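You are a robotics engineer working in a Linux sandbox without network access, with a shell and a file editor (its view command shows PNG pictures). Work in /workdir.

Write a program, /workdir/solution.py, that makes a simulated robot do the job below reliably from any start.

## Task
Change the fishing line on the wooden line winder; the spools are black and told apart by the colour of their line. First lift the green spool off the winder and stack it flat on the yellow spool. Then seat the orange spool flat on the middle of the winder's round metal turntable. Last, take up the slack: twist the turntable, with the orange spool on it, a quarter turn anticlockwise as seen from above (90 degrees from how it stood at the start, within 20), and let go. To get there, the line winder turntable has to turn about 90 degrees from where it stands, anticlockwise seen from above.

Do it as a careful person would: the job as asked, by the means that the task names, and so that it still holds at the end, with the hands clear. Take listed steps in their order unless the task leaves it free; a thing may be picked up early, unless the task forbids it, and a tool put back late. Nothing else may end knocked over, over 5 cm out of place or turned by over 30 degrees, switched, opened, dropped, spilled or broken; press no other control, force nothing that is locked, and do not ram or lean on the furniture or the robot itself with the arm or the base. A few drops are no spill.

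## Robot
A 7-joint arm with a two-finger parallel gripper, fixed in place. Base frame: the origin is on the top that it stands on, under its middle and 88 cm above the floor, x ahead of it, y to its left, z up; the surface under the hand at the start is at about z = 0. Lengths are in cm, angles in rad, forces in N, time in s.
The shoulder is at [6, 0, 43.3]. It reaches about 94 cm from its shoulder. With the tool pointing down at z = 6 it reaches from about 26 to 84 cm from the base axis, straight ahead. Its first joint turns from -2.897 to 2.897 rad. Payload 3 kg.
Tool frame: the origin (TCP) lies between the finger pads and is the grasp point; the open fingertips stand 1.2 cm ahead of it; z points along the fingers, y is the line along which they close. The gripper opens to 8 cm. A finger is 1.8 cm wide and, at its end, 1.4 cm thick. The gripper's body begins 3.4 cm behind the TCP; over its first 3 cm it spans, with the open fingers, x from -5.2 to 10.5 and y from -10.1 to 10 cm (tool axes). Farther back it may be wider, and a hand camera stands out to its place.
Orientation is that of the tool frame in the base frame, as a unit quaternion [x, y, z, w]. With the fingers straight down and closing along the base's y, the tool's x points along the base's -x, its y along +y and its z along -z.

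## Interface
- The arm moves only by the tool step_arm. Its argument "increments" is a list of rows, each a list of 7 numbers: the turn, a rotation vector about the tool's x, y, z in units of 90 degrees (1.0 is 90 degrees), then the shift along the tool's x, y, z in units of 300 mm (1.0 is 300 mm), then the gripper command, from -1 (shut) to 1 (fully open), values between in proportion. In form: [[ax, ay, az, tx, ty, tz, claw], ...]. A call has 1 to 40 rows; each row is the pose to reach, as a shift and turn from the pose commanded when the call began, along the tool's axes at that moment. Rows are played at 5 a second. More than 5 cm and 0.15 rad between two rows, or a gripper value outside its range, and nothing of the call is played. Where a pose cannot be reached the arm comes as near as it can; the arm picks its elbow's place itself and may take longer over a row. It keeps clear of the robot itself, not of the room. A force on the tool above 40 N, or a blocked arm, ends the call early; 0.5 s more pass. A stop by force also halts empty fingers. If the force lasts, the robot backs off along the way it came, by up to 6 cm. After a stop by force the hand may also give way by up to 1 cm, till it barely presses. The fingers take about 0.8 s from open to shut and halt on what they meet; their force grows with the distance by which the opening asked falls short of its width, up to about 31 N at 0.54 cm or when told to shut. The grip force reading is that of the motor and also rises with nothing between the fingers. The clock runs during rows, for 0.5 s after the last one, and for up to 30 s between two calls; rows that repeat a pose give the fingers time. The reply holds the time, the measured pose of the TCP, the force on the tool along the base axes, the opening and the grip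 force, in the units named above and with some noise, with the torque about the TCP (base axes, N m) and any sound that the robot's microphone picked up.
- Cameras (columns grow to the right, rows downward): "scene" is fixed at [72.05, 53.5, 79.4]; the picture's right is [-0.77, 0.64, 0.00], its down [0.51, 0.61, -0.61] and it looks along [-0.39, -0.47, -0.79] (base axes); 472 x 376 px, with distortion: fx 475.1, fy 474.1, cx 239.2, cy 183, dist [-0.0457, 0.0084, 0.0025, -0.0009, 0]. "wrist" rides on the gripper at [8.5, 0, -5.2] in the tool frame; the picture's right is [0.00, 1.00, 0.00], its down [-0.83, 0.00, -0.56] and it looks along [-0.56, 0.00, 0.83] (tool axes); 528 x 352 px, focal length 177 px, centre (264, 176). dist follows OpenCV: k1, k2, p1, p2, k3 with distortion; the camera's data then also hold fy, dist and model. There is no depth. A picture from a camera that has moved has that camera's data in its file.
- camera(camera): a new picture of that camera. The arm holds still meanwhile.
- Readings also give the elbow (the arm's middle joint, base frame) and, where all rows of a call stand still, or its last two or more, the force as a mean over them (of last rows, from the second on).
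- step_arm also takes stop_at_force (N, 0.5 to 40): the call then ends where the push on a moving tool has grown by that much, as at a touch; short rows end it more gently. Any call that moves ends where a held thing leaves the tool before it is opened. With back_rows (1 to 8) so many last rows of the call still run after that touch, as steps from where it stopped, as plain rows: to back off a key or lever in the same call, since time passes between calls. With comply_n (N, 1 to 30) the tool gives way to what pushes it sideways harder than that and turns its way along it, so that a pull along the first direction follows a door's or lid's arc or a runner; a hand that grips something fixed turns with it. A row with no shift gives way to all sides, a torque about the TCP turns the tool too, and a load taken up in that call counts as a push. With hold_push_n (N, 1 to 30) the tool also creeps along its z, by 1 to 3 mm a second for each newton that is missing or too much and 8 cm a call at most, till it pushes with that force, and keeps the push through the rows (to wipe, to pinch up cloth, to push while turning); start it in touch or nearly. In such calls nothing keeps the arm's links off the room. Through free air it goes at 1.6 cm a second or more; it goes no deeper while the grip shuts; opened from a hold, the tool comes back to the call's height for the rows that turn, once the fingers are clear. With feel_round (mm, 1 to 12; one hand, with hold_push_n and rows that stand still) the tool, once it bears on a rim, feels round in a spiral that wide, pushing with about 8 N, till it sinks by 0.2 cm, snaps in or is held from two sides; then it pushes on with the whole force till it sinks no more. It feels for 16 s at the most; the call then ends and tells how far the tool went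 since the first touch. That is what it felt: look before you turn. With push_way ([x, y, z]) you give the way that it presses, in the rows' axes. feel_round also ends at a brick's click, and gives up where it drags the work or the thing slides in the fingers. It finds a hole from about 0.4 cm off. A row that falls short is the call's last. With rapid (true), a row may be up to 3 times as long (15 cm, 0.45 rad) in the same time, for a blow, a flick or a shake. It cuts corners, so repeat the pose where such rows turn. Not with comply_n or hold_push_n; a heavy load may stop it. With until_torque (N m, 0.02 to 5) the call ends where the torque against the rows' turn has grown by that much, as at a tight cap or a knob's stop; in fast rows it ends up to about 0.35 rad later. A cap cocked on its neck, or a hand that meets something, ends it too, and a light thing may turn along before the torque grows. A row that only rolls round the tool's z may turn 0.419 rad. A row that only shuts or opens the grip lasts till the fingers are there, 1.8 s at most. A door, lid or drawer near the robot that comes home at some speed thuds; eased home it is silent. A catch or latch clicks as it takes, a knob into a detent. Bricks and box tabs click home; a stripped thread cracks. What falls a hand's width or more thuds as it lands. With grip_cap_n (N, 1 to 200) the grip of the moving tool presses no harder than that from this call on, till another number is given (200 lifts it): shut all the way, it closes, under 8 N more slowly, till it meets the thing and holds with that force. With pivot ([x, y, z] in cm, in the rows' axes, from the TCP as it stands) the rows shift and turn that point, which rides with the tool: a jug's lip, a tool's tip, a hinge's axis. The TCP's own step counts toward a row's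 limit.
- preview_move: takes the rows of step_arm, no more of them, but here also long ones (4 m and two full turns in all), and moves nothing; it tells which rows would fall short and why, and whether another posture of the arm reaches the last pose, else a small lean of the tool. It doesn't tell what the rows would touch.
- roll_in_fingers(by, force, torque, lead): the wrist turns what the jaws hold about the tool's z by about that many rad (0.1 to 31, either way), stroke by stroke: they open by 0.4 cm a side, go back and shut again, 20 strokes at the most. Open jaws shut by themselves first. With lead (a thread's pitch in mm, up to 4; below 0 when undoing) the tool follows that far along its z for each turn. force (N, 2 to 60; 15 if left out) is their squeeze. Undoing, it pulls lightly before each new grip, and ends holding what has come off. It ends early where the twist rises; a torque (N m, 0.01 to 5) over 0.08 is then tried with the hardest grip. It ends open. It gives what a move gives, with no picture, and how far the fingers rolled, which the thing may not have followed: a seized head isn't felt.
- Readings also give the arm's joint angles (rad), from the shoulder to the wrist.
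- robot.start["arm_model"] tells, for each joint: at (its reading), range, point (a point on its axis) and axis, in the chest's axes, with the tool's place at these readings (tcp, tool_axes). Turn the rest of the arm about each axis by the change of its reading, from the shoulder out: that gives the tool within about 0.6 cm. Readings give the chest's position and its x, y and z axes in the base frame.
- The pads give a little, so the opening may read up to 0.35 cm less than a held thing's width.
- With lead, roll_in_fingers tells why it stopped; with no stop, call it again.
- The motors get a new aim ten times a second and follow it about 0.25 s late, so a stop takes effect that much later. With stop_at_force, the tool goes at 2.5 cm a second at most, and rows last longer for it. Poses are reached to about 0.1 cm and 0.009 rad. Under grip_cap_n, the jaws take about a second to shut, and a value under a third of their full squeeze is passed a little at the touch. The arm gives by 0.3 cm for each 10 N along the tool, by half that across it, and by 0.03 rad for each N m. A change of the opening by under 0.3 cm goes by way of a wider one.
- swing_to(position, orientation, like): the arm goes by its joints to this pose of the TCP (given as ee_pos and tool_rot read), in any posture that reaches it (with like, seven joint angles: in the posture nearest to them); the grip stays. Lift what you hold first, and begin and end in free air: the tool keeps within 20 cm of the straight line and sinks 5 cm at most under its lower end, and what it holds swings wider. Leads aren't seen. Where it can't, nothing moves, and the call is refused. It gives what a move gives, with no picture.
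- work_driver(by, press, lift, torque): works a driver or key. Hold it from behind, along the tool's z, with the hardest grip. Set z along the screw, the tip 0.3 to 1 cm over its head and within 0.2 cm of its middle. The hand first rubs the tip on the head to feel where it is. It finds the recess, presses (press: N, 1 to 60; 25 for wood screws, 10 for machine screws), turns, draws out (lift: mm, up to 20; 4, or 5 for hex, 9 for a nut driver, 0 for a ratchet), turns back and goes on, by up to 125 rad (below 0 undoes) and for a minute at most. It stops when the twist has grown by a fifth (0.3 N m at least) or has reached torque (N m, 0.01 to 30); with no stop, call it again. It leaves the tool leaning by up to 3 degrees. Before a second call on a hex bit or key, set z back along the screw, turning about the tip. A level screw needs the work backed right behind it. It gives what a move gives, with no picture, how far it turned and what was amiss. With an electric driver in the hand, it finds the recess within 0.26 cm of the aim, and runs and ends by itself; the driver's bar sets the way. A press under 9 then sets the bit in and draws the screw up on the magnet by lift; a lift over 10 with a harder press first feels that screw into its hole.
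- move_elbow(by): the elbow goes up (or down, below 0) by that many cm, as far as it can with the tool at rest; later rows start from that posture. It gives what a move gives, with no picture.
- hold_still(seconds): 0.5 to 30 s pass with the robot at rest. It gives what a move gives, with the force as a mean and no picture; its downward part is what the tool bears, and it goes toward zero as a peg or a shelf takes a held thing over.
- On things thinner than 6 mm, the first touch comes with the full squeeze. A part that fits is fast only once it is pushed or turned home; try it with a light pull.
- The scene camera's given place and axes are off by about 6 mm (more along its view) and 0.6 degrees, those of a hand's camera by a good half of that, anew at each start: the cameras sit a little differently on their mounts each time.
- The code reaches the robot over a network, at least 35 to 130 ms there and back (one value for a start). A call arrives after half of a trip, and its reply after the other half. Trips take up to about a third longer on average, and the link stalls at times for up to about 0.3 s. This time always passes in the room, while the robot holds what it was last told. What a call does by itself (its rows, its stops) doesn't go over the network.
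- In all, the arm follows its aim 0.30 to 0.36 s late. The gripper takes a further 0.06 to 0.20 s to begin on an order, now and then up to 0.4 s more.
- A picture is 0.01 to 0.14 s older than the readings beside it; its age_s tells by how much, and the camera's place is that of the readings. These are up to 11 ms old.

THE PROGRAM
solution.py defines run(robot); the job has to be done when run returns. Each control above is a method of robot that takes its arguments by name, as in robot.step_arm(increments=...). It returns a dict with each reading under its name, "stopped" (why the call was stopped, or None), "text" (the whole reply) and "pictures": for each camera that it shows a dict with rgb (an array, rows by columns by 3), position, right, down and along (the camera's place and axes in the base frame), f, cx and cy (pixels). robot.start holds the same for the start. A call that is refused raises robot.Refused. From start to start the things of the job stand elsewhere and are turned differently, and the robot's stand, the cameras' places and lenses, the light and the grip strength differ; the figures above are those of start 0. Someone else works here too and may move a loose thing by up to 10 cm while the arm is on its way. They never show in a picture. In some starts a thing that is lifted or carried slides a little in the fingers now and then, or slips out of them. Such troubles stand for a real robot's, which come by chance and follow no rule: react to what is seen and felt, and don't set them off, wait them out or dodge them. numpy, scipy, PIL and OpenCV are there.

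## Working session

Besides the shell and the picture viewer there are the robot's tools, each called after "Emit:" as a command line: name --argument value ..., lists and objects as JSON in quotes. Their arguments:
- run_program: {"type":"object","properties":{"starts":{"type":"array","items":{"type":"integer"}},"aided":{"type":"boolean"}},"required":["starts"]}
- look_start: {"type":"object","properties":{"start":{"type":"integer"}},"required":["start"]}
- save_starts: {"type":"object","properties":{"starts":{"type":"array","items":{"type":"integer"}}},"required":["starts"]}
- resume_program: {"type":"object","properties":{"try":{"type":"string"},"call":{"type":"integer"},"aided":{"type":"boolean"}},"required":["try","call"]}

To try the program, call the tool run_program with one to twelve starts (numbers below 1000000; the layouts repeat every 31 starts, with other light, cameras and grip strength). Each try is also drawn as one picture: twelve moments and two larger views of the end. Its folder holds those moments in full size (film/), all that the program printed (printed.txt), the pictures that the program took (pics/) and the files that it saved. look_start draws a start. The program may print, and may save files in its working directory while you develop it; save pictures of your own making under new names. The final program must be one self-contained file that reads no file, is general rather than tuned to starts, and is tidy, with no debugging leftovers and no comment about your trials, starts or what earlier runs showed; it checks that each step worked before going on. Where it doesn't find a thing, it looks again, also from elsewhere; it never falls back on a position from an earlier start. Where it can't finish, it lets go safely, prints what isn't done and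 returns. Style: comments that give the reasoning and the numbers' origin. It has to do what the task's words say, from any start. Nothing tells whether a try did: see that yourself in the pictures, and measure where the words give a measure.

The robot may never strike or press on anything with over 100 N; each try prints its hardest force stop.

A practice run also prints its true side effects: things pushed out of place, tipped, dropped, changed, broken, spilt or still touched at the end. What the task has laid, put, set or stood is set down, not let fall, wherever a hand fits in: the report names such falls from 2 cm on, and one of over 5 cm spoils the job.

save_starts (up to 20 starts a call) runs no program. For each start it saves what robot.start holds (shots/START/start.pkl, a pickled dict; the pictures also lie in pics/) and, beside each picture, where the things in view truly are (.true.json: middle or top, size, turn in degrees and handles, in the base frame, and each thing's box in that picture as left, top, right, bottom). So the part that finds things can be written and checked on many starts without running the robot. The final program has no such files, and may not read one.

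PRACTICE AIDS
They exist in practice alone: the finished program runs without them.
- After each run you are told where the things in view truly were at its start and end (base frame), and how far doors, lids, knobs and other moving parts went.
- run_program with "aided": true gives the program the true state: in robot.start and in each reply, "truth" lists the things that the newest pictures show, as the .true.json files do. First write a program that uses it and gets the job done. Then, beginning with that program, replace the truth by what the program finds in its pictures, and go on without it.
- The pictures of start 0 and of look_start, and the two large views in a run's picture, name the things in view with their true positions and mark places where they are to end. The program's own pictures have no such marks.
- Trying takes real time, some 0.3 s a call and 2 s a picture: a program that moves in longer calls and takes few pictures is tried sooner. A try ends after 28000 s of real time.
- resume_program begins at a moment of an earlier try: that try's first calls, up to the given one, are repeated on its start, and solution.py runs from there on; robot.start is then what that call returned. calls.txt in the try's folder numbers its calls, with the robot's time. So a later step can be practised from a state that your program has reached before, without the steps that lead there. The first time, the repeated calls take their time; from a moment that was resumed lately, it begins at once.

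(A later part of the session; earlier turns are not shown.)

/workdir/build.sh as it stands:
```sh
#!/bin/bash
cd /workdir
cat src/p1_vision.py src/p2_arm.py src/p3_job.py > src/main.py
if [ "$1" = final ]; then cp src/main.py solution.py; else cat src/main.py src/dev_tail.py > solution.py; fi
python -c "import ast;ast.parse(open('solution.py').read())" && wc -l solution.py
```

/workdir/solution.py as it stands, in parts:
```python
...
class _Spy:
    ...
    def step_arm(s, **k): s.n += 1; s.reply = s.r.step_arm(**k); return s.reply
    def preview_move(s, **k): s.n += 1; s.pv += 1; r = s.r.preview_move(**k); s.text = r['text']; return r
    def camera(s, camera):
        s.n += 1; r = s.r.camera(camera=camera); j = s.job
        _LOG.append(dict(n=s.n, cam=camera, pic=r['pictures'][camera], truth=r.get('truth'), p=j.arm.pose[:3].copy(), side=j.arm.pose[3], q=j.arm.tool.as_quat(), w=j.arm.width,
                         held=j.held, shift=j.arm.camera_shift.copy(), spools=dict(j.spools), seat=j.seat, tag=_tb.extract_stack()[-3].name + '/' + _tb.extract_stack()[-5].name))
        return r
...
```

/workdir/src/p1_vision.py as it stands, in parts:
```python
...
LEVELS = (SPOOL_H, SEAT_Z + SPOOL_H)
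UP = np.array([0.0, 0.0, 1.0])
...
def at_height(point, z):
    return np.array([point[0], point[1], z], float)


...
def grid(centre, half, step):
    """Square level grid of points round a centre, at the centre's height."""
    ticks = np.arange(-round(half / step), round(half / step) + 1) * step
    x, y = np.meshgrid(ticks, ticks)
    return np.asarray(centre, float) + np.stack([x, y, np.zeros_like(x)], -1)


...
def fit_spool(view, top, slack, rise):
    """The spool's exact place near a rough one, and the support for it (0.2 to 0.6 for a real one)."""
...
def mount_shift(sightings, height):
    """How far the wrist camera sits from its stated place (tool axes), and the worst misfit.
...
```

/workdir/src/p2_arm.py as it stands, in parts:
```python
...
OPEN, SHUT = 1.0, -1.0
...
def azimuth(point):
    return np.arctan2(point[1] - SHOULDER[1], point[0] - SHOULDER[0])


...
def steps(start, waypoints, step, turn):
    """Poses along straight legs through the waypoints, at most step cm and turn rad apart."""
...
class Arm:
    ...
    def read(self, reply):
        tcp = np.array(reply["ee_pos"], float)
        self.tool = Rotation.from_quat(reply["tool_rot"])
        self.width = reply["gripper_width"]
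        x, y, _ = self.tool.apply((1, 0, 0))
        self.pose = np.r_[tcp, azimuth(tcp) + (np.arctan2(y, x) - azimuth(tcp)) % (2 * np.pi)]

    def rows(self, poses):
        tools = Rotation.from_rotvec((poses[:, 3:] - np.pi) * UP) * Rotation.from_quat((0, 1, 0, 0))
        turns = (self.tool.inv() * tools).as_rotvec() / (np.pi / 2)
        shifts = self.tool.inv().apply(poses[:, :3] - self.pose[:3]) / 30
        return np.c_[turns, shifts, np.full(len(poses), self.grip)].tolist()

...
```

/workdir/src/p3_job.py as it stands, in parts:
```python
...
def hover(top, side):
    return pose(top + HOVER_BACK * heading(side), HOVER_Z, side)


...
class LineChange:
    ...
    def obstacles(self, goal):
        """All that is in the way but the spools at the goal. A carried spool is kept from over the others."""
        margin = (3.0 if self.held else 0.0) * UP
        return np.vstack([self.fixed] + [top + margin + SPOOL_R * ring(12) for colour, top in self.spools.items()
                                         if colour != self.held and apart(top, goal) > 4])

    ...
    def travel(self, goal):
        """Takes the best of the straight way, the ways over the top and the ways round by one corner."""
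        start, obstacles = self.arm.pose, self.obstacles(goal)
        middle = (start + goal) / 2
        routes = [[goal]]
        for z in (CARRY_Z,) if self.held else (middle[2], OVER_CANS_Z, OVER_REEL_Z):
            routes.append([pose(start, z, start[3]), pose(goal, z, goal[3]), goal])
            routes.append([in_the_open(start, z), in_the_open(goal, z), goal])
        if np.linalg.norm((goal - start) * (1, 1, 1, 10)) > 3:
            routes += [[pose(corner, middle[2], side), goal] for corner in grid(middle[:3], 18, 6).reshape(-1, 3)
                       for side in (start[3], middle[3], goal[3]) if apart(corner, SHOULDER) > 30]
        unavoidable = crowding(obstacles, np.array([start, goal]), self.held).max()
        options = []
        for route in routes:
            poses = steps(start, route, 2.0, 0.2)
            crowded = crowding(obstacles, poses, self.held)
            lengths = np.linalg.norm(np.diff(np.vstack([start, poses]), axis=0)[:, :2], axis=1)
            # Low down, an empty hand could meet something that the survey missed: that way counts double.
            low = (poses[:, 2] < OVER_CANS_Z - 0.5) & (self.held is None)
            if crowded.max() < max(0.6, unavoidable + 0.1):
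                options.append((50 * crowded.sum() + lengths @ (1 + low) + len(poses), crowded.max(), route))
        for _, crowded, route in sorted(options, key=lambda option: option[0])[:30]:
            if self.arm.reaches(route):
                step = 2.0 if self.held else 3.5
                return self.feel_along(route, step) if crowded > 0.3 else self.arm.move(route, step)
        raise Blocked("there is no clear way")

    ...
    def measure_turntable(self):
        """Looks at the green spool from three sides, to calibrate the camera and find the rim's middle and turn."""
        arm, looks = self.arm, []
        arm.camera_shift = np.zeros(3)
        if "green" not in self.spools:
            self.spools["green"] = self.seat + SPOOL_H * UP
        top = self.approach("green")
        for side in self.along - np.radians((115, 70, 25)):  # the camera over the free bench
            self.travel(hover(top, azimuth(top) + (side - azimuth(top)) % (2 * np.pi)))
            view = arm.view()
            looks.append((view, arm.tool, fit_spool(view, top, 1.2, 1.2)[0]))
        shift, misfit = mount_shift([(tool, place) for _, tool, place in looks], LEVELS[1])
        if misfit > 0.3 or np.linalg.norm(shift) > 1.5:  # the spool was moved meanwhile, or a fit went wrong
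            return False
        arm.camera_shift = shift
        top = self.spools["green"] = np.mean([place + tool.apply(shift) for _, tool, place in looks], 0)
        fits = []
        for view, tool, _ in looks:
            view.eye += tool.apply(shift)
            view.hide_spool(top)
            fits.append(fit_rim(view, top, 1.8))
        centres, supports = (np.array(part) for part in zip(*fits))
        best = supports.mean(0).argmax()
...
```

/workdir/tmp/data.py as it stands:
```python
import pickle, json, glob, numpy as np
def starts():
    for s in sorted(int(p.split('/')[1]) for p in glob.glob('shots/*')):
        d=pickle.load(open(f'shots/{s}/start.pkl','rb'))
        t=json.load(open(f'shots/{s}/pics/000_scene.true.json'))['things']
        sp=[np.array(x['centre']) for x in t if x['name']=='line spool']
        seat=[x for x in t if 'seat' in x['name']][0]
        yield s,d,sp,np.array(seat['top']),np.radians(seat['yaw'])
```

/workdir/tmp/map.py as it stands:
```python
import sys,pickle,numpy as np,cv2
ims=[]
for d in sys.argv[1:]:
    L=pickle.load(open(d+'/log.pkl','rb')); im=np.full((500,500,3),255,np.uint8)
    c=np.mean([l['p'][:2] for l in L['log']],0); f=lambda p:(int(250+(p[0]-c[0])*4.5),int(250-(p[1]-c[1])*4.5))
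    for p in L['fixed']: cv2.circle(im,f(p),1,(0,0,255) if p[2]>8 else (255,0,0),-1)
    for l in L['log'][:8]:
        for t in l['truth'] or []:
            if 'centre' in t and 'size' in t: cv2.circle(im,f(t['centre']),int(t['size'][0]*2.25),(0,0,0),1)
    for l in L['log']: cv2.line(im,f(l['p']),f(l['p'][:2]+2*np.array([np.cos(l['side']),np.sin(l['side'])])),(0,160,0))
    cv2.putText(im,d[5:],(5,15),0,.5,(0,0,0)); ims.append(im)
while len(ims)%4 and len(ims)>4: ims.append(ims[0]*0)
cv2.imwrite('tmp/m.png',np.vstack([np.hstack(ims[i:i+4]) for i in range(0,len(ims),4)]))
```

View /workdir/tmp/m.png

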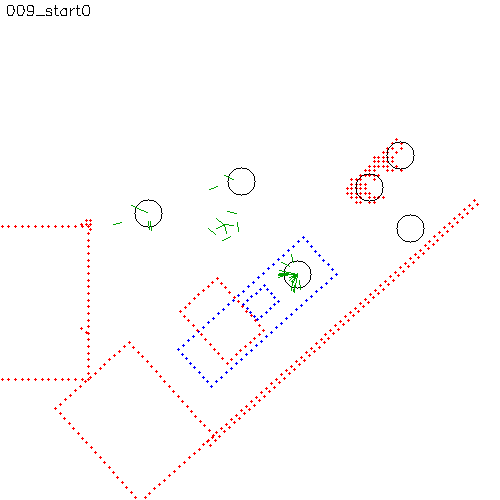

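```bash
cd /workdir; python - <<'E'
s=open('src/p3_job.py').read()
old=s[s.index('        arm, looks = self.arm, []\n        arm.camera_shift'):s.index('        arm.camera_shift = shift')]
new='''        arm, looks = self.arm, []
        arm.camera_shift = np.zeros(3)
        top = at_height(self.spools.pop("green", self.seat), LEVELS[1])
        for side in self.along - np.radians((25, 70, 115)):  # the camera over the free bench
            self.travel(hover(top, azimuth(top) + (side - azimuth(top)) % (2 * np.pi)))
            view = arm.view()
            looks.append((view, arm.tool, fit_spool(view, top, 2.4, 2.1)[0]))
        shift, misfit = mount_shift([(tool, place) for _, tool, place in looks], LEVELS[1])
        if misfit > 0.3 or np.linalg.norm(shift) > 2.5:  # the spool was moved meanwhile, or a fit went wrong
            return False
'''
s=s.replace(old,new)
s=s.replace("margin = (3.0 if self.held else 0.0) * UP","margin = (1.1 if self.held else 0.0) * UP")
s=s.replace("options.append((50 * crowded.sum() + lengths @ (1 + low) + len(poses), crowded.max(), route))",
"squeeze = np.maximum(crowded - 0.8 * unavoidable, 0).sum()\n                options.append((50 * squeeze + lengths @ (1 + low) + len(poses), crowded.max(), route))")
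s=s.replace("grid(middle[:3], 18, 6)","grid(middle[:3], 16, 4)")
open('src/p3_job.py','w').write(s)
E
./build.sh
```

```text
925 solution.py
```

Emit:
run_program --starts '[1,4,6,14,17,21,25,28]' --aided true

```text
start 1: the program ran to its end; ended at 144 s after 110 calls; force stops 0; side effects: none; picture: runs/010_start1/film.png
truly, at the start (base frame, cm): line spool middle [60.8, 9.9, 3.5], turned 135.0 degrees; line spool middle [38.3, 29.8, 1.2], turned 90.0 degrees; line spool middle [52.4, 37.8, 1.2], turned 86.0 degrees; line winder's spool seat top [60.8, 9.9, 2.3], turned -135.0 degrees; line winder turntable middle [60.8, 9.9, 2.1], turned to -0.0 degrees (shut 0.0, open 360.0)
truly, at the end (base frame, cm): line spool middle [38.1, 29.9, 3.6], turned 135.0 degrees; line spool middle [38.3, 29.8, 1.2], turned 90.0 degrees; line spool middle [60.4, 10.4, 3.5], turned -133.0 degrees; line winder's spool seat top [60.8, 9.9, 2.3], turned -36.0 degrees; line winder turntable middle [60.8, 9.9, 2.1], turned to 99.5 degrees (shut 0.0, open 360.0); line winder crank middle [43.9, -0.1, 14.0], turned to -0.0 degrees (shut 0.0, open 360.0); empty can middle [74.8, 31.3, 5.8], turned -75.0 degrees
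truly, parts that move: line winder turntable turns from 0 (shut) to 360 (open) degrees: -0 at the start, -0.5 to 99.6 on the way, 99.5 at the end; line winder crank turns from 0 (shut) to 360 (open) degrees: -0 at the start, -0 to -0 on the way, -0 at the end
Done; the turntable has turned 98 degrees.
calls 110 previews 28 pics 32 sim 144 real 403 slips 0 searches 1

start 4: the program ran to its end; ended at 231 s after 163 calls; force stops 0; side effects: none; picture: runs/010_start4/film.png
truly, at the start (base frame, cm): line spool middle [52.9, 9.0, 3.5], turned 136.0 degrees; line spool middle [22.0, 16.3, 1.2], turned -92.0 degrees; line spool middle [45.8, 33.0, 1.2], turned 53.0 degrees; line winder's spool seat top [53.7, 9.9, 2.3], turned -135.0 degrees; line winder turntable middle [53.7, 9.9, 2.1], turned to -0.0 degrees (shut 0.0, open 360.0); line winder crank middle [36.8, -0.1, 14.0], turned to -0.0 degrees (shut 0.0, open 360.0); empty can middle [65.1, 33.9, 5.8], turned -75.0 degrees; empty can middle [74.3, 24.7, 5.8], turned -175.0 degrees; empty can middle [72.2, 40.9, 5.8], turned -125.0 degrees
truly, at the end (base frame, cm): line spool middle [22.1, 16.4, 3.6], turned -169.0 degrees; line spool middle [22.0, 16.3, 1.2], turned -92.0 degrees; line spool middle [54.0, 9.9, 3.5], turned 55.0 degrees; line winder's spool seat top [53.7, 9.9, 2.3], turned -48.0 degrees; line winder turntable middle [53.7, 9.9, 2.1], turned to 86.9 degrees (shut 0.0, open 360.0); line winder crank middle [36.8, -0.1, 14.0], turned to -0.0 degrees (shut 0.0, open 360.0); empty can middle [65.1, 33.9, 5.8], turned -75.0 degrees; empty can middle [74.3, 24.7, 5.8], turned -175.0 degrees
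truly, parts that move: line winder turntable turns from 0 (shut) to 360 (open) degrees: -0 at the start, -0.1 to 87.8 on the way, 86.9 at the end; line winder crank turns from 0 (shut) to 360 (open) degrees: -0 at the start, -0 to -0 on the way, -0 at the end
Done; the turntable has turned 88 degrees.
calls 163 previews 64 pics 41 sim 230 real 618 slips 0 searches 2

start 6: the program ran to its end; ended at 141 s after 105 calls; force stops 0; side effects: none; picture: runs/010_start6/film.png
truly, at the start (base frame, cm): line spool middle [36.0, 50.0, 3.5], turned 180.0 degrees; line spool middle [15.7, 39.1, 1.2], turned 82.0 degrees; line spool middle [23.9, 55.0, 1.2], turned 180.0 degrees; line winder's spool seat top [36.0, 50.0, 2.3], turned -90.0 degrees; line winder turntable middle [36.0, 50.0, 2.1], turned to -0.0 degrees (shut 0.0, open 360.0); line winder crank middle [31.1, 31.0, 14.0], turned to -0.0 degrees (shut 0.0, open 360.0)
truly, at the end (base frame, cm): line spool middle [15.5, 38.8, 3.6], turned 130.0 degrees; line spool middle [15.7, 39.1, 1.2], turned 82.0 degrees; line spool middle [36.1, 49.9, 3.5], turned 4.0 degrees; line winder's spool seat top [36.0, 50.0, 2.3], turned 0.0 degrees; line winder turntable middle [36.0, 50.0, 2.1], turned to 90.2 degrees (shut 0.0, open 360.0); line winder crank middle [31.1, 31.0, 14.0], turned to -0.0 degrees (shut 0.0, open 360.0); empty can middle [32.9, 75.0, 5.8], turned -30.0 degrees
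truly, parts that move: line winder turntable turns from 0 (shut) to 360 (open) degrees: -0 at the start, -0 to 90.8 on the way, 90.2 at the end; line winder crank turns from 0 (shut) to 360 (open) degrees: -0 at the start, -0 to -0 on the way, -0 at the end
Done; the turntable has turned 90 degrees.
calls 105 previews 26 pics 30 sim 141 real 455 slips 0 searches 0

start 14: the program ran to its end; ended at 64 s after 53 calls; force stops 0; side effects: none; picture: runs/010_start14/film.png
truly, at the start (base frame, cm): line spool middle [50.0, -36.0, 3.5], turned 90.0 degrees; line spool middle [25.2, -5.0, 1.2], turned 74.0 degrees; line spool middle [51.8, -16.7, 1.2], turned 129.0 degrees; line winder's spool seat top [50.0, -36.0, 2.3], turned 180.0 degrees; line winder turntable middle [50.0, -36.0, 2.1], turned to -0.0 degrees (shut 0.0, open 360.0); lure drawer middle [-7.0, -35.7, 23.4], slid to 0.0 (shut 0.0, open 17.0); line winder crank middle [31.0, -31.1, 14.0], turned to -0.0 degrees (shut 0.0, open 360.0); spool drawer middle [-7.0, -35.7, 14.2], slid to 0.0 (shut 0.0, open 17.0); sinker drawer middle [-7.0, -35.7, 5.0], slid to 0.0 (shut 0.0, open 17.0)
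truly, at the end (base frame, cm): line spool middle [50.1, -36.1, 3.5], turned 90.0 degrees; line spool middle [25.2, -5.0, 1.2], turned 74.0 degrees; line spool middle [51.8, -16.7, 1.2], turned 129.0 degrees; line winder's spool seat top [50.0, -36.0, 2.3], turned 180.0 degrees; line winder turntable middle [50.0, -36.0, 2.1], turned to -0.4 degrees (shut 0.0, open 360.0); line winder crank middle [31.0, -31.1, 14.0], turned to -0.0 degrees (shut 0.0, open 360.0); empty can middle [75.0, -31.4, 5.8], turned 140.0 degrees; empty can middle [75.0, -18.4, 5.8], turned -120.0 degrees; empty can middle [85.0, -31.4, 5.8], turned 90.0 degrees; empty can middle [85.0, -18.4, 5.8], turned -170.0 degrees
truly, parts that move: line winder turntable turns from 0 (shut) to 360 (open) degrees: -0 at the start, -0.5 to -0 on the way, -0.4 at the end; lure drawer slides from 0 (shut) to 170 (open) mm: 0 at the start, 0 to 0 on the way, 0 at the end; line winder crank turns from 0 (shut) to 360 (open) degrees: -0 at the start, -0 to -0 on the way, -0 at the end; spool drawer slides from 0 (shut) to 170 (open) mm: 0 at the start, 0 to 0 on the way, 0 at the end; sinker drawer slides from 0 (shut) to 170 (open) mm: 0 at the start, 0 to 0 on the way, 0 at the end
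Trying again: there is no clear way.
Trying again: there is no clear way.
Trying again: there is no clear way.
Trying again: there is no clear way.
Trying again: there is no clear way.
Trying again: there is no clear way.
Trying again: there is no clear way.
Trying again: there is no clear way.
Trying again: there is no clear way.
Trying again: there is no clear way.
Stopped: it did not work in ten tries. Not done: stack the green spool on the yellow one; seat the orange spool on the turntable; turn the turntable a quarter turn; check the orange spool after the turn; check that the stack still stands.
calls 53 previews 18 pics 14 sim 64 real 195 slips 0 searches 1

start 17: the program ran to its end; ended at 6 s after 3 calls; force stops 0; side effects: none; picture: runs/010_start17/film.png
truly, at the start (base frame, cm): line spool middle [31.0, 50.0, 3.5], turned 180.0 degrees; line spool middle [-0.8, 31.3, 1.2], turned -82.0 degrees; line spool middle [1.3, 52.0, 1.2], turned -67.0 degrees; line winder's spool seat top [31.0, 50.0, 2.3], turned -90.0 degrees; line winder turntable middle [31.0, 50.0, 2.1], turned to -0.0 degrees (shut 0.0, open 360.0)
truly, at the end (base frame, cm): line spool middle [31.0, 50.0, 3.5], turned 180.0 degrees; line spool middle [-0.8, 31.3, 1.2], turned -82.0 degrees; line spool middle [1.3, 52.0, 1.2], turned -67.0 degrees; line winder's spool seat top [31.0, 50.0, 2.3], turned -90.0 degrees; line winder turntable middle [31.0, 50.0, 2.1], turned to -0.0 degrees (shut 0.0, open 360.0); line winder crank middle [26.1, 31.0, 14.0], turned to -0.0 degrees (shut 0.0, open 360.0)
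truly, parts that move: line winder turntable turns from 0 (shut) to 360 (open) degrees: -0 at the start, -0 to -0 on the way, -0 at the end; line winder crank turns from 0 (shut) to 360 (open) degrees: -0 at the start, -0 to -0 on the way, -0 at the end
Stopped: the arm fell short of its aim. Not done: find the winder's turntable; stack the green spool on the yellow one; seat the orange spool on the turntable; turn the turntable a quarter turn; check the orange spool after the turn; check that the stack still stands.
calls 3 previews 1 pics 0 sim 6 real 13 slips 0 searches 0

start 21: the program ran to its end; ended at 64 s after 48 calls; force stops 0; side effects: none; picture: runs/010_start21/film.png
truly, at the start (base frame, cm): line spool middle [64.3, 13.4, 3.5], turned 135.0 degrees; line spool middle [40.5, 18.7, 1.2], turned -34.0 degrees; line spool middle [60.0, 24.8, 1.2], turned 135.0 degrees; line winder's spool seat top [64.3, 13.4, 2.3], turned -135.0 degrees; line winder turntable middle [64.3, 13.4, 2.1], turned to -0.0 degrees (shut 0.0, open 360.0); line winder crank middle [47.4, 3.5, 14.0], turned to -0.0 degrees (shut 0.0, open 360.0); empty can middle [80.5, 32.6, 5.8], turned -75.0 degrees
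truly, at the end (base frame, cm): line spool middle [64.3, 13.4, 3.5], turned 135.0 degrees; line spool middle [40.5, 18.7, 1.2], turned -34.0 degrees; line spool middle [60.0, 24.8, 1.2], turned 135.0 degrees; line winder's spool seat top [64.3, 13.4, 2.3], turned -135.0 degrees; line winder turntable middle [64.3, 13.4, 2.1], turned to -0.2 degrees (shut 0.0, open 360.0); line winder crank middle [47.4, 3.5, 14.0], turned to -0.0 degrees (shut 0.0, open 360.0); empty can middle [80.5, 32.6, 5.8], turned -75.0 degrees; empty can middle [89.7, 23.4, 5.8], turned -175.0 degrees; empty can middle [87.6, 39.7, 5.8], turned -125.0 degrees; empty can middle [96.8, 30.5, 5.8], turned 135.0 degrees
truly, parts that move: line winder turntable turns from 0 (shut) to 360 (open) degrees: -0 at the start, -0.2 to -0 on the way, -0.2 at the end; line winder crank turns from 0 (shut) to 360 (open) degrees: -0 at the start, -0 to -0 on the way, -0 at the end
Trying again: there is no clear way.
Trying again: there is no clear way.
Trying again: there is no clear way.
Trying again: there is no clear way.
Trying again: there is no clear way.
Trying again: there is no clear way.
Trying again: there is no clear way.
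Trying again: there is no clear way.
Trying again: there is no clear way.
Trying again: there is no clear way.
Stopped: it did not work in ten tries. Not done: stack the green spool on the yellow one; seat the orange spool on the turntable; turn the turntable a quarter turn; check the orange spool after the turn; check that the stack still stands.
calls 48 previews 16 pics 12 sim 64 real 217 slips 0 searches 0

start 25: the program ran to its end; ended at 199 s after 165 calls; force stops 0; side effects: none; picture: runs/010_start25/film.png
truly, at the start (base frame, cm): line spool middle [53.7, 9.9, 3.5], turned 135.0 degrees; line spool middle [27.1, 29.6, 1.2], turned 93.0 degrees; line spool middle [42.4, 39.7, 1.2], turned -165.0 degrees; line winder's spool seat top [53.7, 9.9, 2.3], turned -135.0 degrees; line winder turntable middle [53.7, 9.9, 2.1], turned to -0.0 degrees (shut 0.0, open 360.0); empty can middle [50.1, 48.9, 5.8], turned -75.0 degrees
truly, at the end (base frame, cm): line spool middle [26.9, 29.7, 3.6], turned 135.0 degrees; line spool middle [27.1, 29.6, 1.2], turned 93.0 degrees; line spool middle [53.3, 10.0, 3.5], turned -70.0 degrees; line winder's spool seat top [53.7, 9.9, 2.3], turned -44.0 degrees; line winder turntable middle [53.7, 9.9, 2.1], turned to 91.5 degrees (shut 0.0, open 360.0); line winder crank middle [36.8, -0.1, 14.0], turned to -0.0 degrees (shut 0.0, open 360.0); empty can middle [50.1, 48.9, 5.8], turned -75.0 degrees; empty can middle [59.3, 39.7, 5.8], turned -175.0 degrees; empty can middle [57.2, 55.9, 5.8], turned -125.0 degrees
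truly, parts that move: line winder turntable turns from 0 (shut) to 360 (open) degrees: -0 at the start, -0.1 to 91.9 on the way, 91.5 at the end; line winder crank turns from 0 (shut) to 360 (open) degrees: -0 at the start, -0 to -0 on the way, -0 at the end
Trying again: there was nothing under the spool.
Trying again: there was nothing under the spool.
Trying again: there was nothing under the spool.
Done; the turntable has turned 92 degrees.
calls 165 previews 44 pics 40 sim 199 real 530 slips 0 searches 1

start 28: the program ran to its end; ended at 198 s after 156 calls; force stops 0; side effects: none; picture: runs/010_start28/film.png
truly, at the start (base frame, cm): line spool middle [60.8, 9.9, 3.5], turned 135.0 degrees; line spool middle [22.4, 13.9, 1.2], turned -116.0 degrees; line spool middle [46.2, 26.9, 1.2], turned -164.0 degrees; line winder's spool seat top [60.8, 9.9, 2.3], turned -135.0 degrees; line winder turntable middle [60.8, 9.9, 2.1], turned to -0.0 degrees (shut 0.0, open 360.0); line winder crank middle [43.9, -0.1, 14.0], turned to -0.0 degrees (shut 0.0, open 360.0); snorkel middle [61.5, -2.7, 60.8], turned -135.0 degrees; lure drawer middle [20.3, -30.2, 23.4], slid to 0.0 (shut 0.0, open 17.0); spool drawer middle [20.3, -30.2, 14.2], slid to 0.0 (shut 0.0, open 17.0)
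truly, at the end (base frame, cm): line spool middle [22.6, 13.8, 3.6], turned -47.0 degrees; line spool middle [22.4, 13.9, 1.2], turned -116.0 degrees; line spool middle [60.6, 9.9, 3.5], turned 158.0 degrees; line winder's spool seat top [60.8, 9.9, 2.3], turned -44.0 degrees; line winder turntable middle [60.8, 9.9, 2.1], turned to 91.0 degrees (shut 0.0, open 360.0); line winder crank middle [43.9, -0.1, 14.0], turned to -0.0 degrees (shut 0.0, open 360.0)
truly, parts that move: line winder turntable turns from 0 (shut) to 360 (open) degrees: -0 at the start, -0.2 to 92.1 on the way, 91 at the end; line winder crank turns from 0 (shut) to 360 (open) degrees: -0 at the start, -0 to -0 on the way, -0 at the end; lure drawer slides from 0 (shut) to 170 (open) mm: 0 at the start, 0 to 0 on the way, 0 at the end; spool drawer slides from 0 (shut) to 170 (open) mm: 0 at the start, 0 to 0 on the way, 0 at the end; sinker drawer slides from 0 (shut) to 170 (open) mm: 0 at the start, 0 to 0 on the way, 0 at the end
Trying again: stopped in row 2: the arm was blocked (forearm on something outside); the commanded pose is now the measured one.
Trying again: there was nothing under the spool.
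Trying again: there was nothing under the spool.
Done; the turntable has turned 90 degrees.
calls 156 previews 47 pics 38 sim 198 real 592 slips 0 searches 0
```

```bash
cd /workdir; echo 17; cut -c1-200 runs/010_start17/trace.txt; echo 14; sed -n '10,26p' runs/010_start14/trace.txt | cut -c1-200; echo 21; sed -n '10,24p' runs/010_start21/trace.txt | cut -c1-200; echo 28; sed -n '10,75p' runs/010_start28/trace.txt | cut -c1-220; python tmp/map.py runs/010_start{1,4,6,14,21,25,28}
```

```text
17
move [[array([-29.7       ,  47.47      ,  27.86      ,   3.14159265]), array([10.        , 43.83333333, 27.86      ,  3.14159265])]] raised Blocked('the arm fell short of its aim')
survey [] raised Blocked('the arm fell short of its aim')
move #3 t6 (-6.1 45.2 27.9 180) -> (-6.1 45.2 27.9 180) w8.00 F[0 0 0] 
14
survey seat [ 49.9 -36.4   2.3] along 180 {'green': [50.7, -37.0, 2.4], 'yellow': [25.6, -5.7, 2.4]}
move #19 t32 (51.2 -31.8 16.0 222) (48.9 -36.2 8.0 155) -> (48.9 -36.1 8.0 155) w7.99 F[0 0 0] 
move #22 t35 (50.0 -35.2 8.0 110) -> (50.1 -35.2 8.0 109) w7.99 F[0 0 0] 
move #25 t38 (51.5 -35.2 8.0 65) -> (51.5 -35.4 8.0 64) w7.99 F[0 0 0] 
move #30 t43 (51.5 -35.4 15.0 64) (54.1 -13.0 15.0 64) (54.1 -13.0 15.0 64) -> (54.1 -13.0 14.9 65) w7.99 F[ 0  0 -1] 
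look #31 green[ 50.06 -35.91   4.7 ] e[ 0.06  0.09 -0.  ] orange[ 51.81 -16.61   2.4 ] e[0.01 0.09 0.  ] yellow[25.16 -4.93  2.4 ] e[-0.04  0.07  0.  ]
search orange
measure_turntable True seat [ 49.88 -35.86   2.3 ] phase 0.0 shift [ 0.28  0.02 -0.89]
move #34 t47 (54.1 -13.0 15.0 65) (48.8 -34.4 15.0 130) (48.8 -34.4 8.0 130) -> (48.6 -34.4 8.0 130) w7.99 F[0 1 0] 
look #35 green[ 49.93 -36.01   4.7 ] e[-0.07 -0.01 -0.  ] orange[ 51.24 -17.06   3.53] e[-0.56 -0.36  1.13]
move #36 t50 (49.9 -36.0 6.7 130) (49.9 -36.0 4.3 130) -> (49.9 -35.9 4.5 130) w7.99 F[0 0 1] stop_at_force
set_grip -1 w6.25
move #38 t54 (49.9 -35.9 6.6 130) -> (50.0 -35.8 6.5 130) w6.25 F[0 1 0] step
stack_green [] raised Blocked('there is no clear way')
stack_green [] raised Blocked('there is no clear way')
stack_green [] raised Blocked('there is no clear way')
stack_green [] raised Blocked('there is no clear way')
21
survey seat [65.2 13.6  2.3] along 222 {'green': [64.5, 13.1, 4.7], 'orange': [60.2, 24.8, 2.4], 'yellow': [40.5, 19.0, 2.4]}
move #19 t34 (62.6 12.3 16.0 268) (62.6 12.6 8.0 197) -> (62.6 12.7 8.1 197) w8.00 F[1 0 0] stop_at_force
move #22 t37 (62.7 14.1 8.0 152) -> (62.6 14.1 7.9 151) w8.00 F[0 0 0] stop_at_force
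move #25 t41 (62.6 14.1 15.0 151) (63.9 15.1 15.0 107) (63.9 15.1 8.0 107) -> (63.9 15.1 8.1 106) w8.00 F[ 1 -1  0] 
measure_turntable True seat [64.16 13.6   2.3 ] phase 14 shift [ 0.22  0.25 -0.24]
move #29 t47 (63.9 15.1 15.0 106) (62.4 13.3 15.0 182) (62.4 13.3 8.0 182) -> (62.4 13.3 7.9 182) w8.00 F[0 0 0] 
look #30 green[64.38 13.47  4.7 ] e[ 0.08  0.07 -0.  ] orange[60.13 25.04  2.4 ] e[0.13 0.24 0.  ]
move #31 t50 (64.4 13.5 6.7 182) (64.4 13.5 4.3 182) -> (64.5 13.4 4.4 182) w8.00 F[ 0  0 -1] stop_at_force
set_grip -1 w6.17
move #33 t53 (64.5 13.4 6.6 182) -> (64.4 13.4 6.6 182) w6.17 F[ 0  0 -1] step
stack_green [] raised Blocked('there is no clear way')
stack_green [] raised Blocked('there is no clear way')
stack_green [] raised Blocked('there is no clear way')
stack_green [] raised Blocked('there is no clear way')
stack_green [] raised Blocked('there is no clear way')
28
survey seat [60.8 10.4  2.3] along 232 {'green': [60.8, 9.9, 4.7], 'yellow': [22.5, 14.0, 2.4], 'orange': [46.0, 26.9, 2.4]}
move #19 t39 (59.5 9.6 16.0 206) (59.1 9.0 8.0 206) -> (58.9 9.0 7.8 207) w7.99 F[0 0 0] stop_at_force
move #22 t42 (58.9 10.6 8.0 161) -> (58.8 10.7 8.0 162) w7.99 F[0 0 0] 
move #25 t45 (59.9 11.7 8.0 116) -> (60.0 11.7 7.9 117) w7.99 F[1 0 0] 
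measure_turntable True seat [60.48  9.93  2.3 ] phase 15 shift [ 0.37  0.07 -0.26]
move #29 t50 (59.4 10.8 8.0 180) (58.8 9.8 8.0 180) -> (58.7 9.8 8.1 179) w7.99 F[ 0 -1  0] 
look #30 green[60.72  9.86  4.7 ] e[-0.08 -0.04 -0.  ]
move #31 t54 (60.7 9.9 6.7 179) (60.7 9.9 4.3 179) -> (60.6 9.8 4.3 179) w7.99 F[0 1 0] stop_at_force
set_grip -1 w6.19
move #33 t57 (60.6 9.8 6.6 179) -> (60.7 9.8 6.6 179) w6.19 F[ 0  0 -2] step
move [[array([53.59889413, 19.92553457,  6.595     ,  3.13958865]), array([22.53778827, 14.00106914,  6.6       ,  6.11304381])], 2.0] raised Blocked('stopped in row 2: the arm was blocked (forearm on something outside);
stack_green [] raised Blocked('stopped in row 2: the arm was blocked (forearm on something outside); the commanded pose is now the measured one')
move #39 t67 (53.5 20.1 6.6 180) (22.5 14.0 6.6 350) -> (22.6 14.1 6.6 350) w6.19 F[-1  0 -1] 
look #40 yellow[22.37 13.84  2.4 ] e[-0.03 -0.06  0.  ] green[22.24 14.09  6.97] e[-0.16 -0.11  0.07]
move #41 t69 (22.7 13.9 6.6 350) -> (22.8 13.9 6.7 350) w6.19 F[0 0 0] 
move #42 t73 (22.7 13.9 3.7 350) -> (22.8 13.9 4.5 350) w6.19 F[0 0 0] TOUCH stop_at_force
set_grip 1 w7.96
move #44 t76 (22.7 13.8 6.8 350) (24.7 13.5 8.0 350) -> (24.6 13.6 8.0 350) w7.96 F[-1  0  0] 
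stack_green False
move #47 t78 (24.3 13.5 8.0 350) -> (24.4 13.4 8.1 350) w7.96 F[0 0 0] 
look #48 green[22.27 13.87  4.7 ] e[-0.33 -0.03 -0.1 ] yellow[22.99 13.7   3.53] e[ 0.59 -0.2   1.13]
move #49 t82 (22.3 13.9 6.7 350) (22.3 13.9 4.3 350) -> (22.4 13.9 4.2 350) w7.96 F[ 0  0 -1] stop_at_force
set_grip -1 w6.19
move #51 t85 (22.4 13.9 6.6 350) -> (22.4 13.8 6.6 350) w6.19 F[ 0 -1  0] step
move #54 t87 (23.0 13.7 6.6 358) -> (23.0 13.6 6.7 358) w6.18 F[0 0 0] 
look #55 yellow[23.64 13.66  4.7 ] e[ 0.34  0.06 -2.5 ] green[23.04 13.5   7.3 ] e[-0.26 -0.1   0.1 ]
move #58 t89 (23.6 13.8 6.6 357) -> (23.6 13.8 6.5 358) w6.18 F[ 0  0 -1] 
look #59 yellow[23.66 13.7   4.7 ] e[-0.14 -0.1  -2.4 ] green[23.64 13.73  7.19] e[-0.16 -0.07  0.09]
move #60 t92 (23.6 13.8 6.6 357) -> (23.7 13.9 6.6 357) w6.18 F[0 1 0] 
move #61 t93 (23.6 13.8 6.0 357) -> (23.6 13.8 6.1 357) w6.18 F[-1 -1  0] stop_at_force
move #62 t94 (23.6 13.8 6.6 357) -> (23.6 13.7 6.6 357) w6.18 F[-1  0  0] 
stack_green [] raised Blocked('there was nothing under the spool')
move #65 t96 (23.7 13.7 6.6 357) -> (23.6 13.8 6.6 357) w6.18 F[ 0  1 -1] 
look #66 yellow[22.99 13.84  3.49] e[ 0.59 -0.06  1.09] green[23.69 13.66  7.24] e[-0.21 -0.14  0.14]
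move #69 t98 (22.9 14.0 6.6 357) -> (23.0 13.9 6.6 357) w6.18 F[-1 -1  0] 
look #70 yellow[23.02 13.74  3.69] e[ 0.62 -0.16  1.29] green[22.92 13.76  7.18] e[-0.28 -0.14  0.08]
move #71 t100 (23.1 13.8 6.6 357) -> (23.0 13.8 6.6 357) w6.18 F[-1  0 -1] 
move #72 t103 (23.1 13.8 4.7 357) -> (23.2 14.0 4.7 357) w6.18 F[1 0 0] stop_at_force
move #73 t104 (23.2 14.0 6.6 357) -> (23.3 14.0 6.5 357) w6.18 F[ 0  0 -1] 
stack_green [] raised Blocked('there was nothing under the spool')
move #76 t106 (23.0 13.7 6.6 357) -> (23.0 13.7 6.6 357) w6.18 F[ 0 -1  0] 
look #77 yellow[23.64 13.67  4.7 ] e[ 0.44 -0.03 -2.5 ] green[22.98 13.59  7.26] e[-0.22 -0.11  0.06]
move #80 t108 (23.6 13.8 6.6 357) -> (23.4 13.9 6.5 357) w6.18 F[0 0 0] 
look #81 yellow[22.95 13.79  3.49] e[ 0.55 -0.11  1.09] green[23.45 13.76  7.13] e[-0.25 -0.14  0.13]
move #84 t110 (22.9 13.9 6.6 357) -> (22.9 13.8 6.6 357) w6.18 F[ 1  0 -1] 
look #85 yellow[22.35 13.85  2.4 ] e[-0.05 -0.05  0.  ] green[22.96 13.71  7.2 ] e[-0.24 -0.09  0.1 ]
move #88 t112 (22.3 14.0 6.6 357) -> (22.4 13.8 6.6 357) w6.18 F[0 0 1] 
look #89 yellow[22.36 13.71  2.4 ] e[-0.04 -0.19  0.  ] green[22.41 13.68  7.21] e[-0.19 -0.12  0.11]
move #90 t114 (22.3 13.9 6.6 357) -> (22.3 13.9 6.7 357) w6.18 F[0 0 0] 
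move #91 t118 (22.3 13.9 3.7 357) -> (22.4 13.9 4.2 357) w6.18 F[0 0 0] TOUCH stop_at_force
set_grip 1 w7.96
move #93 t122 (22.4 13.9 6.6 357) (24.4 13.8 8.0 357) -> (24.5 13.8 7.9 357) w7.96 F[ 0  0 -1] 
stack_green False
move #96 t123 (24.4 13.6 8.0 357) -> (24.3 13.6 8.0 357) w7.96 F[0 0 0] 
look #97 green[22.28 13.72  4.7 ] e[-0.32 -0.08 -0.1 ] yellow[22.39 13.9   2.4 ] e[-0.01 -0.    0.  ]
stack_green True
reaches NO (48.0 26.9 8.0 357) would fall short: row 3, 4 (row 3: joint 5, 6 at its end (1 is at the shoulder); short by 4.8 cm and 0.017 rad
reaches NO (48.0 26.9 8.0 357) would fall short: row 3, 4, 5, 6 (row 3: joint 5, 6 at its end (1 is at the shoulder); short by 2.2 cm and 0.0
move #102 t129 (34.9 21.4 15.0 357) (48.0 26.9 15.0 357) (48.0 26.9 8.0 357) -> (48.1 26.8 8.3 357) w7.96 F[0 0 0] 
look #103 orange[46.06 26.83  2.4 ] e[-0.14 -0.07  0.  ] yellow[22.32 13.88  2.4 ] e[-0.08 -0.02  0.  ]
move #104 t133 (46.1 26.8 4.4 357) (46.1 26.8 2.0 357) -> (45.9 26.9 1.9 357) w7.96 F[0 0 0] stop_at_force
set_grip -1 w6.20
move #106 t137 (45.9 26.9 6.6 357) -> (45.8 27.0 6.5 357) w6.20 F[1 0 0] step
move #109 t142 (60.5 9.9 6.6 230) -> (60.6 9.8 6.5 230) w6.20 F[0 0 0] 
look #110 orange[60.35  9.6   7.21] e[-0.15  0.    0.21]
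move #111 t144 (60.7 10.1 6.6 230) -> (60.7 10.2 6.5 230) w6.20 F[ 0 -1  0] 
```

View /workdir/tmp/m.png

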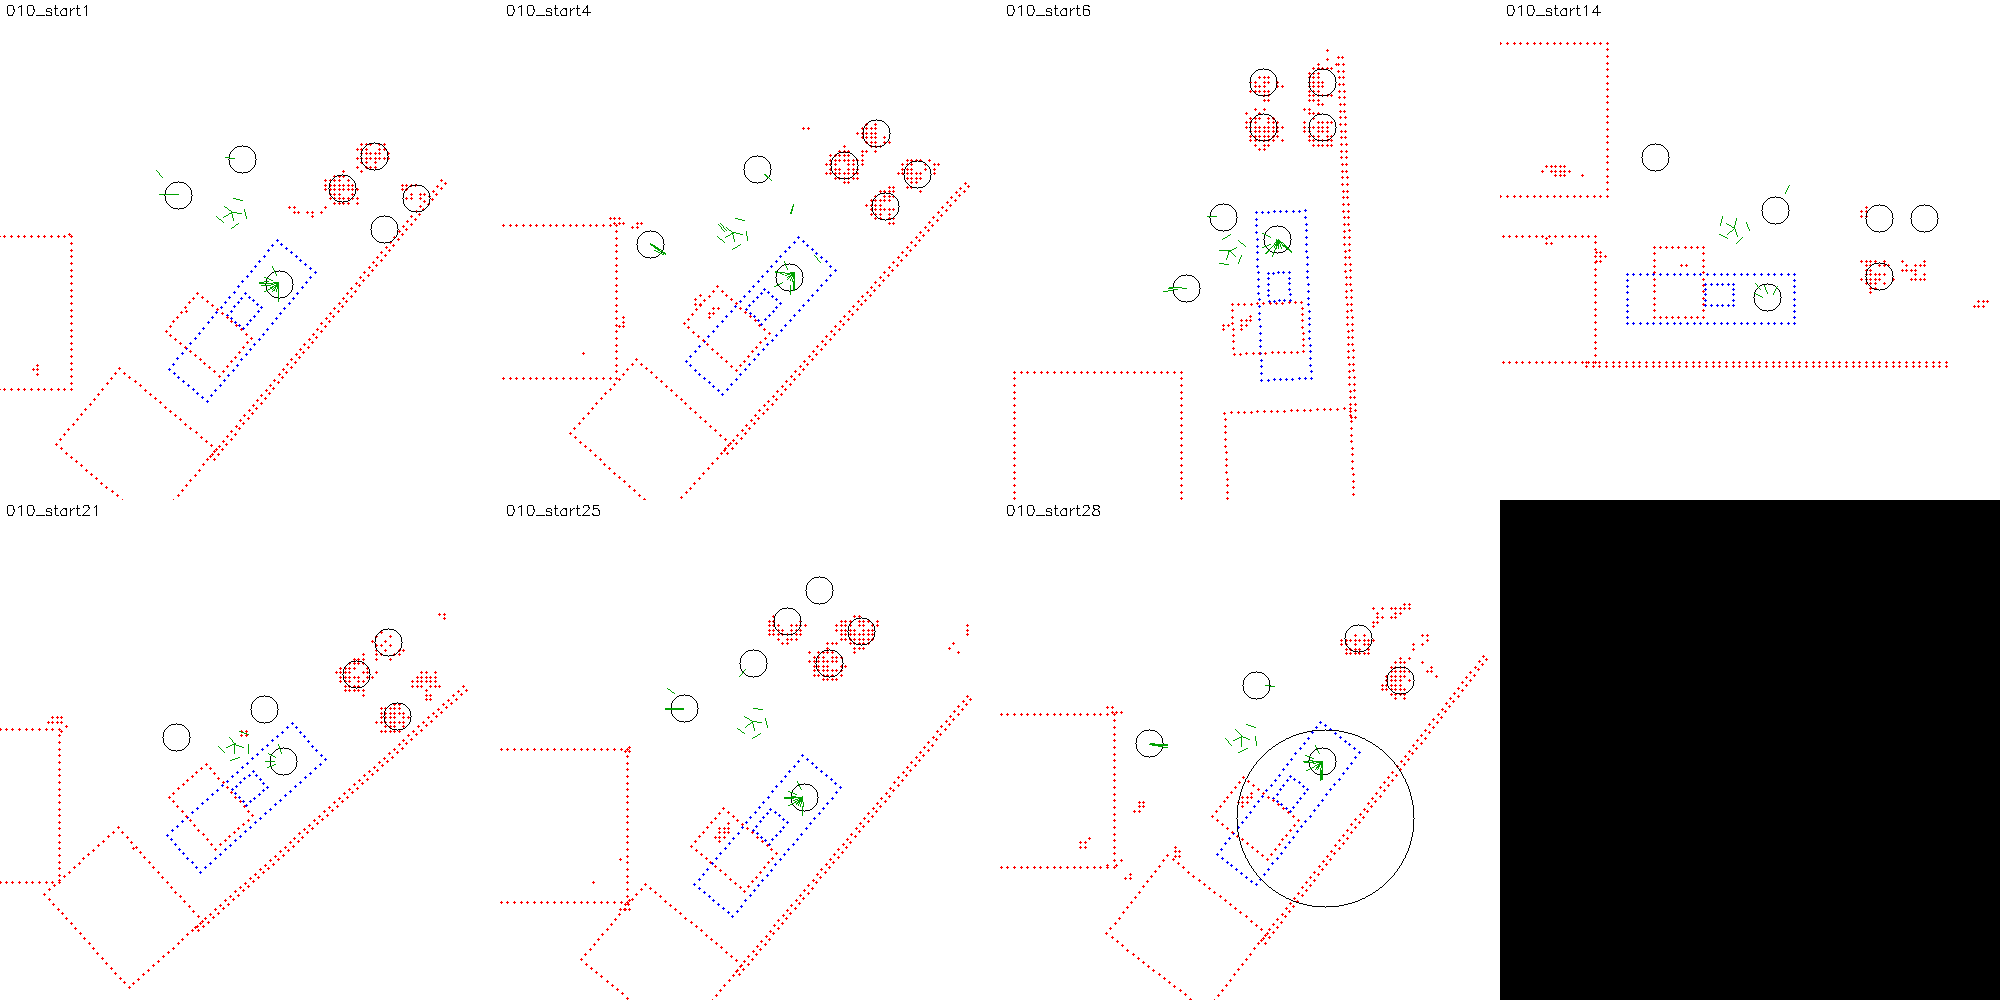

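```bash
cd /workdir; grep -E "measure_t|turn_shown|orange\[|hold_push" runs/010_start1/trace.txt | cut -c1-170; grep -h measure_t runs/010_start{4,6,25}/trace.txt; sed -n 30,42p runs/010_start28/calls.txt | cut -c1-250; ls runs/010_start28/film; python - <<'E'
import sys; sys.path.insert(0,'tmp')
from data import *
for s,d,sp,T,ua in starts():
    p=d['ee_pos']; az=np.degrees(np.arctan2(p[1],p[0]-6)); j=d['joint angles']; r=180-np.degrees(j[6])
    if abs(180-az-r)>25 or s in (0,1): print(s,p,'rel',round(180-az),'by j7',round(r),j,d['elbow'])
E
```

```text
look #31 orange[52.45 37.99  2.4 ] e[0.05 0.19 0.  ] yellow[38.16 29.95  2.4 ] e[-0.14  0.15  0.  ]
measure_turntable True seat [60.35 10.08  2.3 ] phase 15 shift [ 0.07  0.2  -0.39]
look #50 green[38.21 29.9   4.7 ] e[ 0.11 -0.   -0.1 ] orange[52.56 38.03  2.4 ] e[0.16 0.23 0.  ] yellow[38.18 29.92  2.4 ] e[-0.12  0.12  0.  ]
look #54 orange[52.34 37.85  2.4 ] e[-0.06  0.05  0.  ] yellow[38.1  30.09  3.12] e[-0.2   0.29  0.72]
look #61 orange[60.32  9.94  7.07] e[-0.18  0.04  0.17]
look #69 orange[60.35 10.19  4.7 ] e[-0.05  0.09 -0.  ]
look #73 orange[60.35 10.22  4.7 ] e[-0.05  0.12 -0.  ]
look #77 orange[60.28 10.17  4.7 ] e[-0.12  0.07 -0.  ]
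turn_shown hand 0 est -2 peak -2 contrast 0.08
move #81 t113 (60.3 10.3 4.3 195) -> (60.5 10.3 4.3 195) w6.15 F[-2  1  9] turn hold_push_n
turn_shown hand 15 est 16 peak 2 contrast 0.04
move #83 t116 (60.5 10.3 4.3 210) -> (60.4 10.2 4.3 210) w6.15 F[-1 -1  9] turn hold_push_n
turn_shown hand 30 est 31 peak 4 contrast 0.06
move #85 t118 (60.4 10.2 4.3 225) -> (60.4 10.2 4.3 225) w6.15 F[-1 -2  7] turn hold_push_n
turn_shown hand 45 est 47 peak 1 contrast 0.04
move #87 t120 (60.4 10.2 4.3 240) -> (60.5 10.3 4.3 240) w6.15 F[-2  1  9] turn hold_push_n
turn_shown hand 60 est 65 peak 7 contrast 0.08
move #89 t122 (60.5 10.3 4.3 255) -> (60.5 10.3 4.3 255) w6.15 F[-2 -1  8] turn hold_push_n
turn_shown hand 75 est 82 peak 9 contrast 0.10
move #91 t124 (60.5 10.3 4.3 270) -> (60.5 10.2 4.3 270) w6.15 F[-2 -2  9] turn hold_push_n
turn_shown hand 90 est 98 peak 10 contrast 0.07
turn_shown hand 90 est 98 peak 9 contrast 0.09
look #100 orange[60.22 10.47  4.7 ] e[-0.18  0.07 -0.  ]
look #104 orange[60.24 10.44  4.7 ] e[-0.16  0.04 -0.  ]
measure_turntable True seat [53.81  9.99  2.3 ] phase 14 shift [ 0.2   0.23 -0.13]
measure_turntable True seat [35.82 49.86  2.3 ] phase 29 shift [-0.09 -0.07  0.34]
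measure_turntable True seat [53.32 10.03  2.3 ] phase 14 shift [ 0.12 -0.04 -0.34]
30 49.9 s camera
31 53.5 s step_arm
32 55.0 s step_arm
33 56.7 s step_arm
34 56.8 s preview_move
35 57.1 s preview_move
36 59.7 s step_arm
37 59.8 s preview_move
38 60.1 s preview_move
39 67.1 s step_arm
40 67.3 s camera
41 69.3 s step_arm
42 72.8 s step_arm
00_0s.png
01_11s.png
02_39s.png
03_53s.png
04_73s.png
05_84s.png
06_100s.png
07_113s.png
08_137s.png
09_156s.png
10_184s.png
11_198s.png
0 [55.09, -10.01, 26.23] rel 192 by j7 188 [-0.576, 0.143, 0.37, 2.391, -0.089, 0.618, -0.138] [17.82, -3.93, 73.47]
1 [29.23, 42.43, 29.71] rel 119 by j7 119 [1.063, 0.016, 0.007, 2.435, 0.0, 0.689, 1.07] [10.28, 7.75, 74.9]
11 [30.74, -13.55, 32.38] rel 209 by j7 178 [0.176, -0.937, -0.81, 2.974, -0.733, 1.058, 0.038] [-14.71, -9.93, 66.71]
14 [12.17, -31.28, 33.25] rel 259 by j7 230 [-0.639, -0.787, -0.817, 2.868, -0.667, 0.99, -0.876] [-12.35, 6.44, 69.61]
17 [-29.7, 47.47, 27.86] rel 53 by j7 88 [0.213, -0.92, 1.827, 1.972, 1.014, 1.134, 1.597] [-21.25, 2.26, 60.84]
67 [32.01, -10.22, 33.23] rel 201 by j7 172 [0.269, -0.949, -0.754, 2.974, -0.686, 1.075, 0.14] [-13.83, -11.19, 66.68]
```

View /workdir/runs/010_start28/film.png

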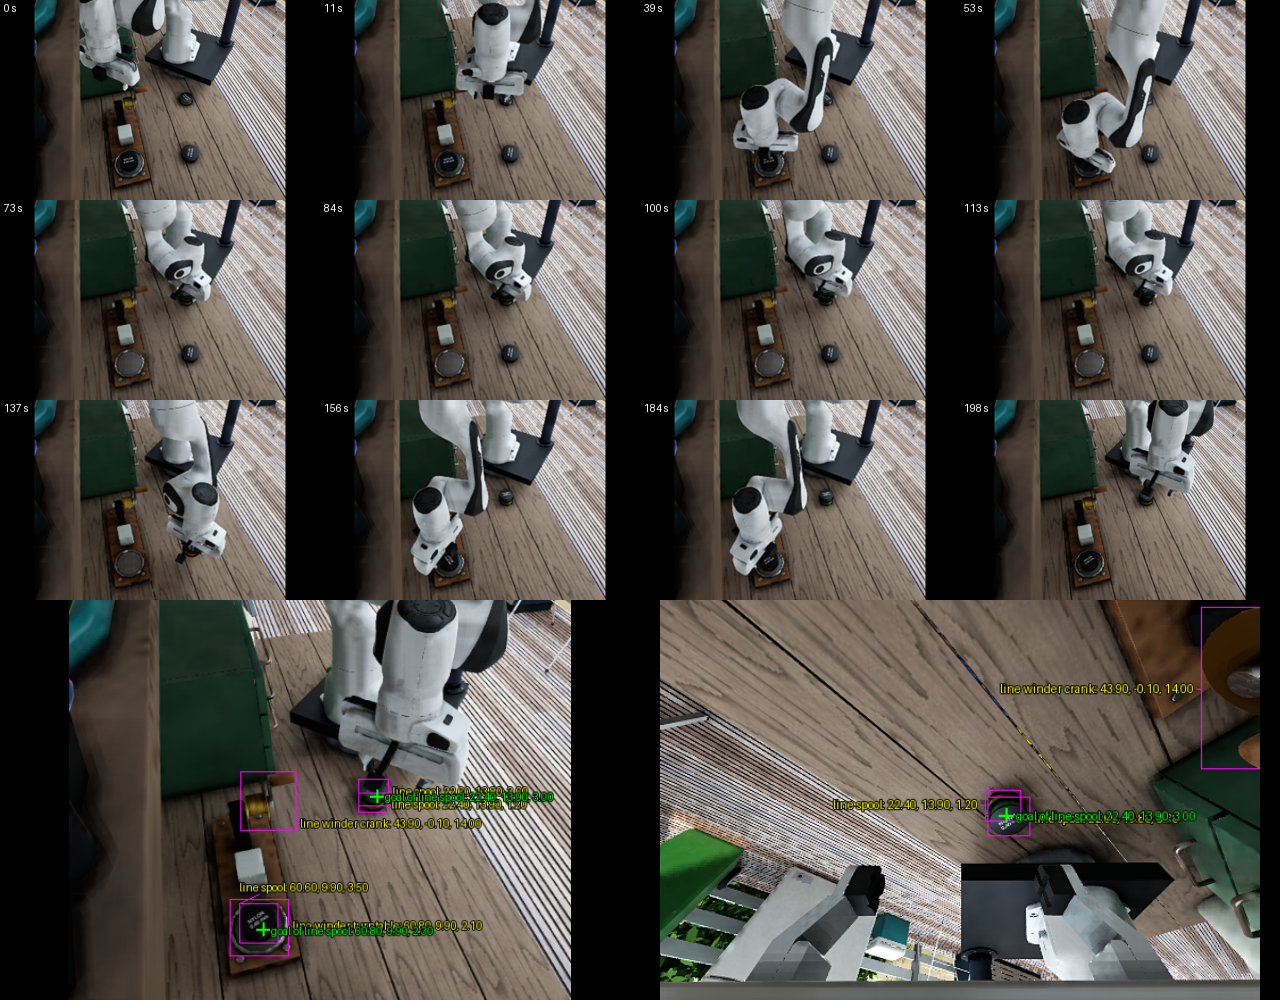

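```bash
cd /workdir; cat src/p1_vision.py src/p2_arm.py > solution.py; cat >> solution.py <<'E'
def run(robot):
    a = Arm(robot); a.grip = SHUT
    r = robot.start; print(r['ee_pos'], r['joint angles'], r['elbow'])
    route = [np.array([53.6, 19.93, 6.595, 3.1396]), np.array([22.54, 14.0, 6.6, 6.113])]
    poses = steps(a.pose, route, 2.0, 0.13)
    print(robot.preview_move(increments=a.rows(poses))['text'])
    r = robot.step_arm(increments=a.rows(poses)); print(r['text'])
    robot.camera(camera='scene'); a.read(r)
    for k in range(3):
        poses = steps(a.pose, route[:1] if k == 0 else route[1:], 2.0, 0.13)
        if k == 1: poses = poses[:len(poses) // 2]
        r = robot.step_arm(increments=a.rows(poses)); a.read(r); print(r['stopped'], r['time_s'], r['ee_pos'], r['joint angles'], r['elbow'])
E
```

```text
(no output)
```

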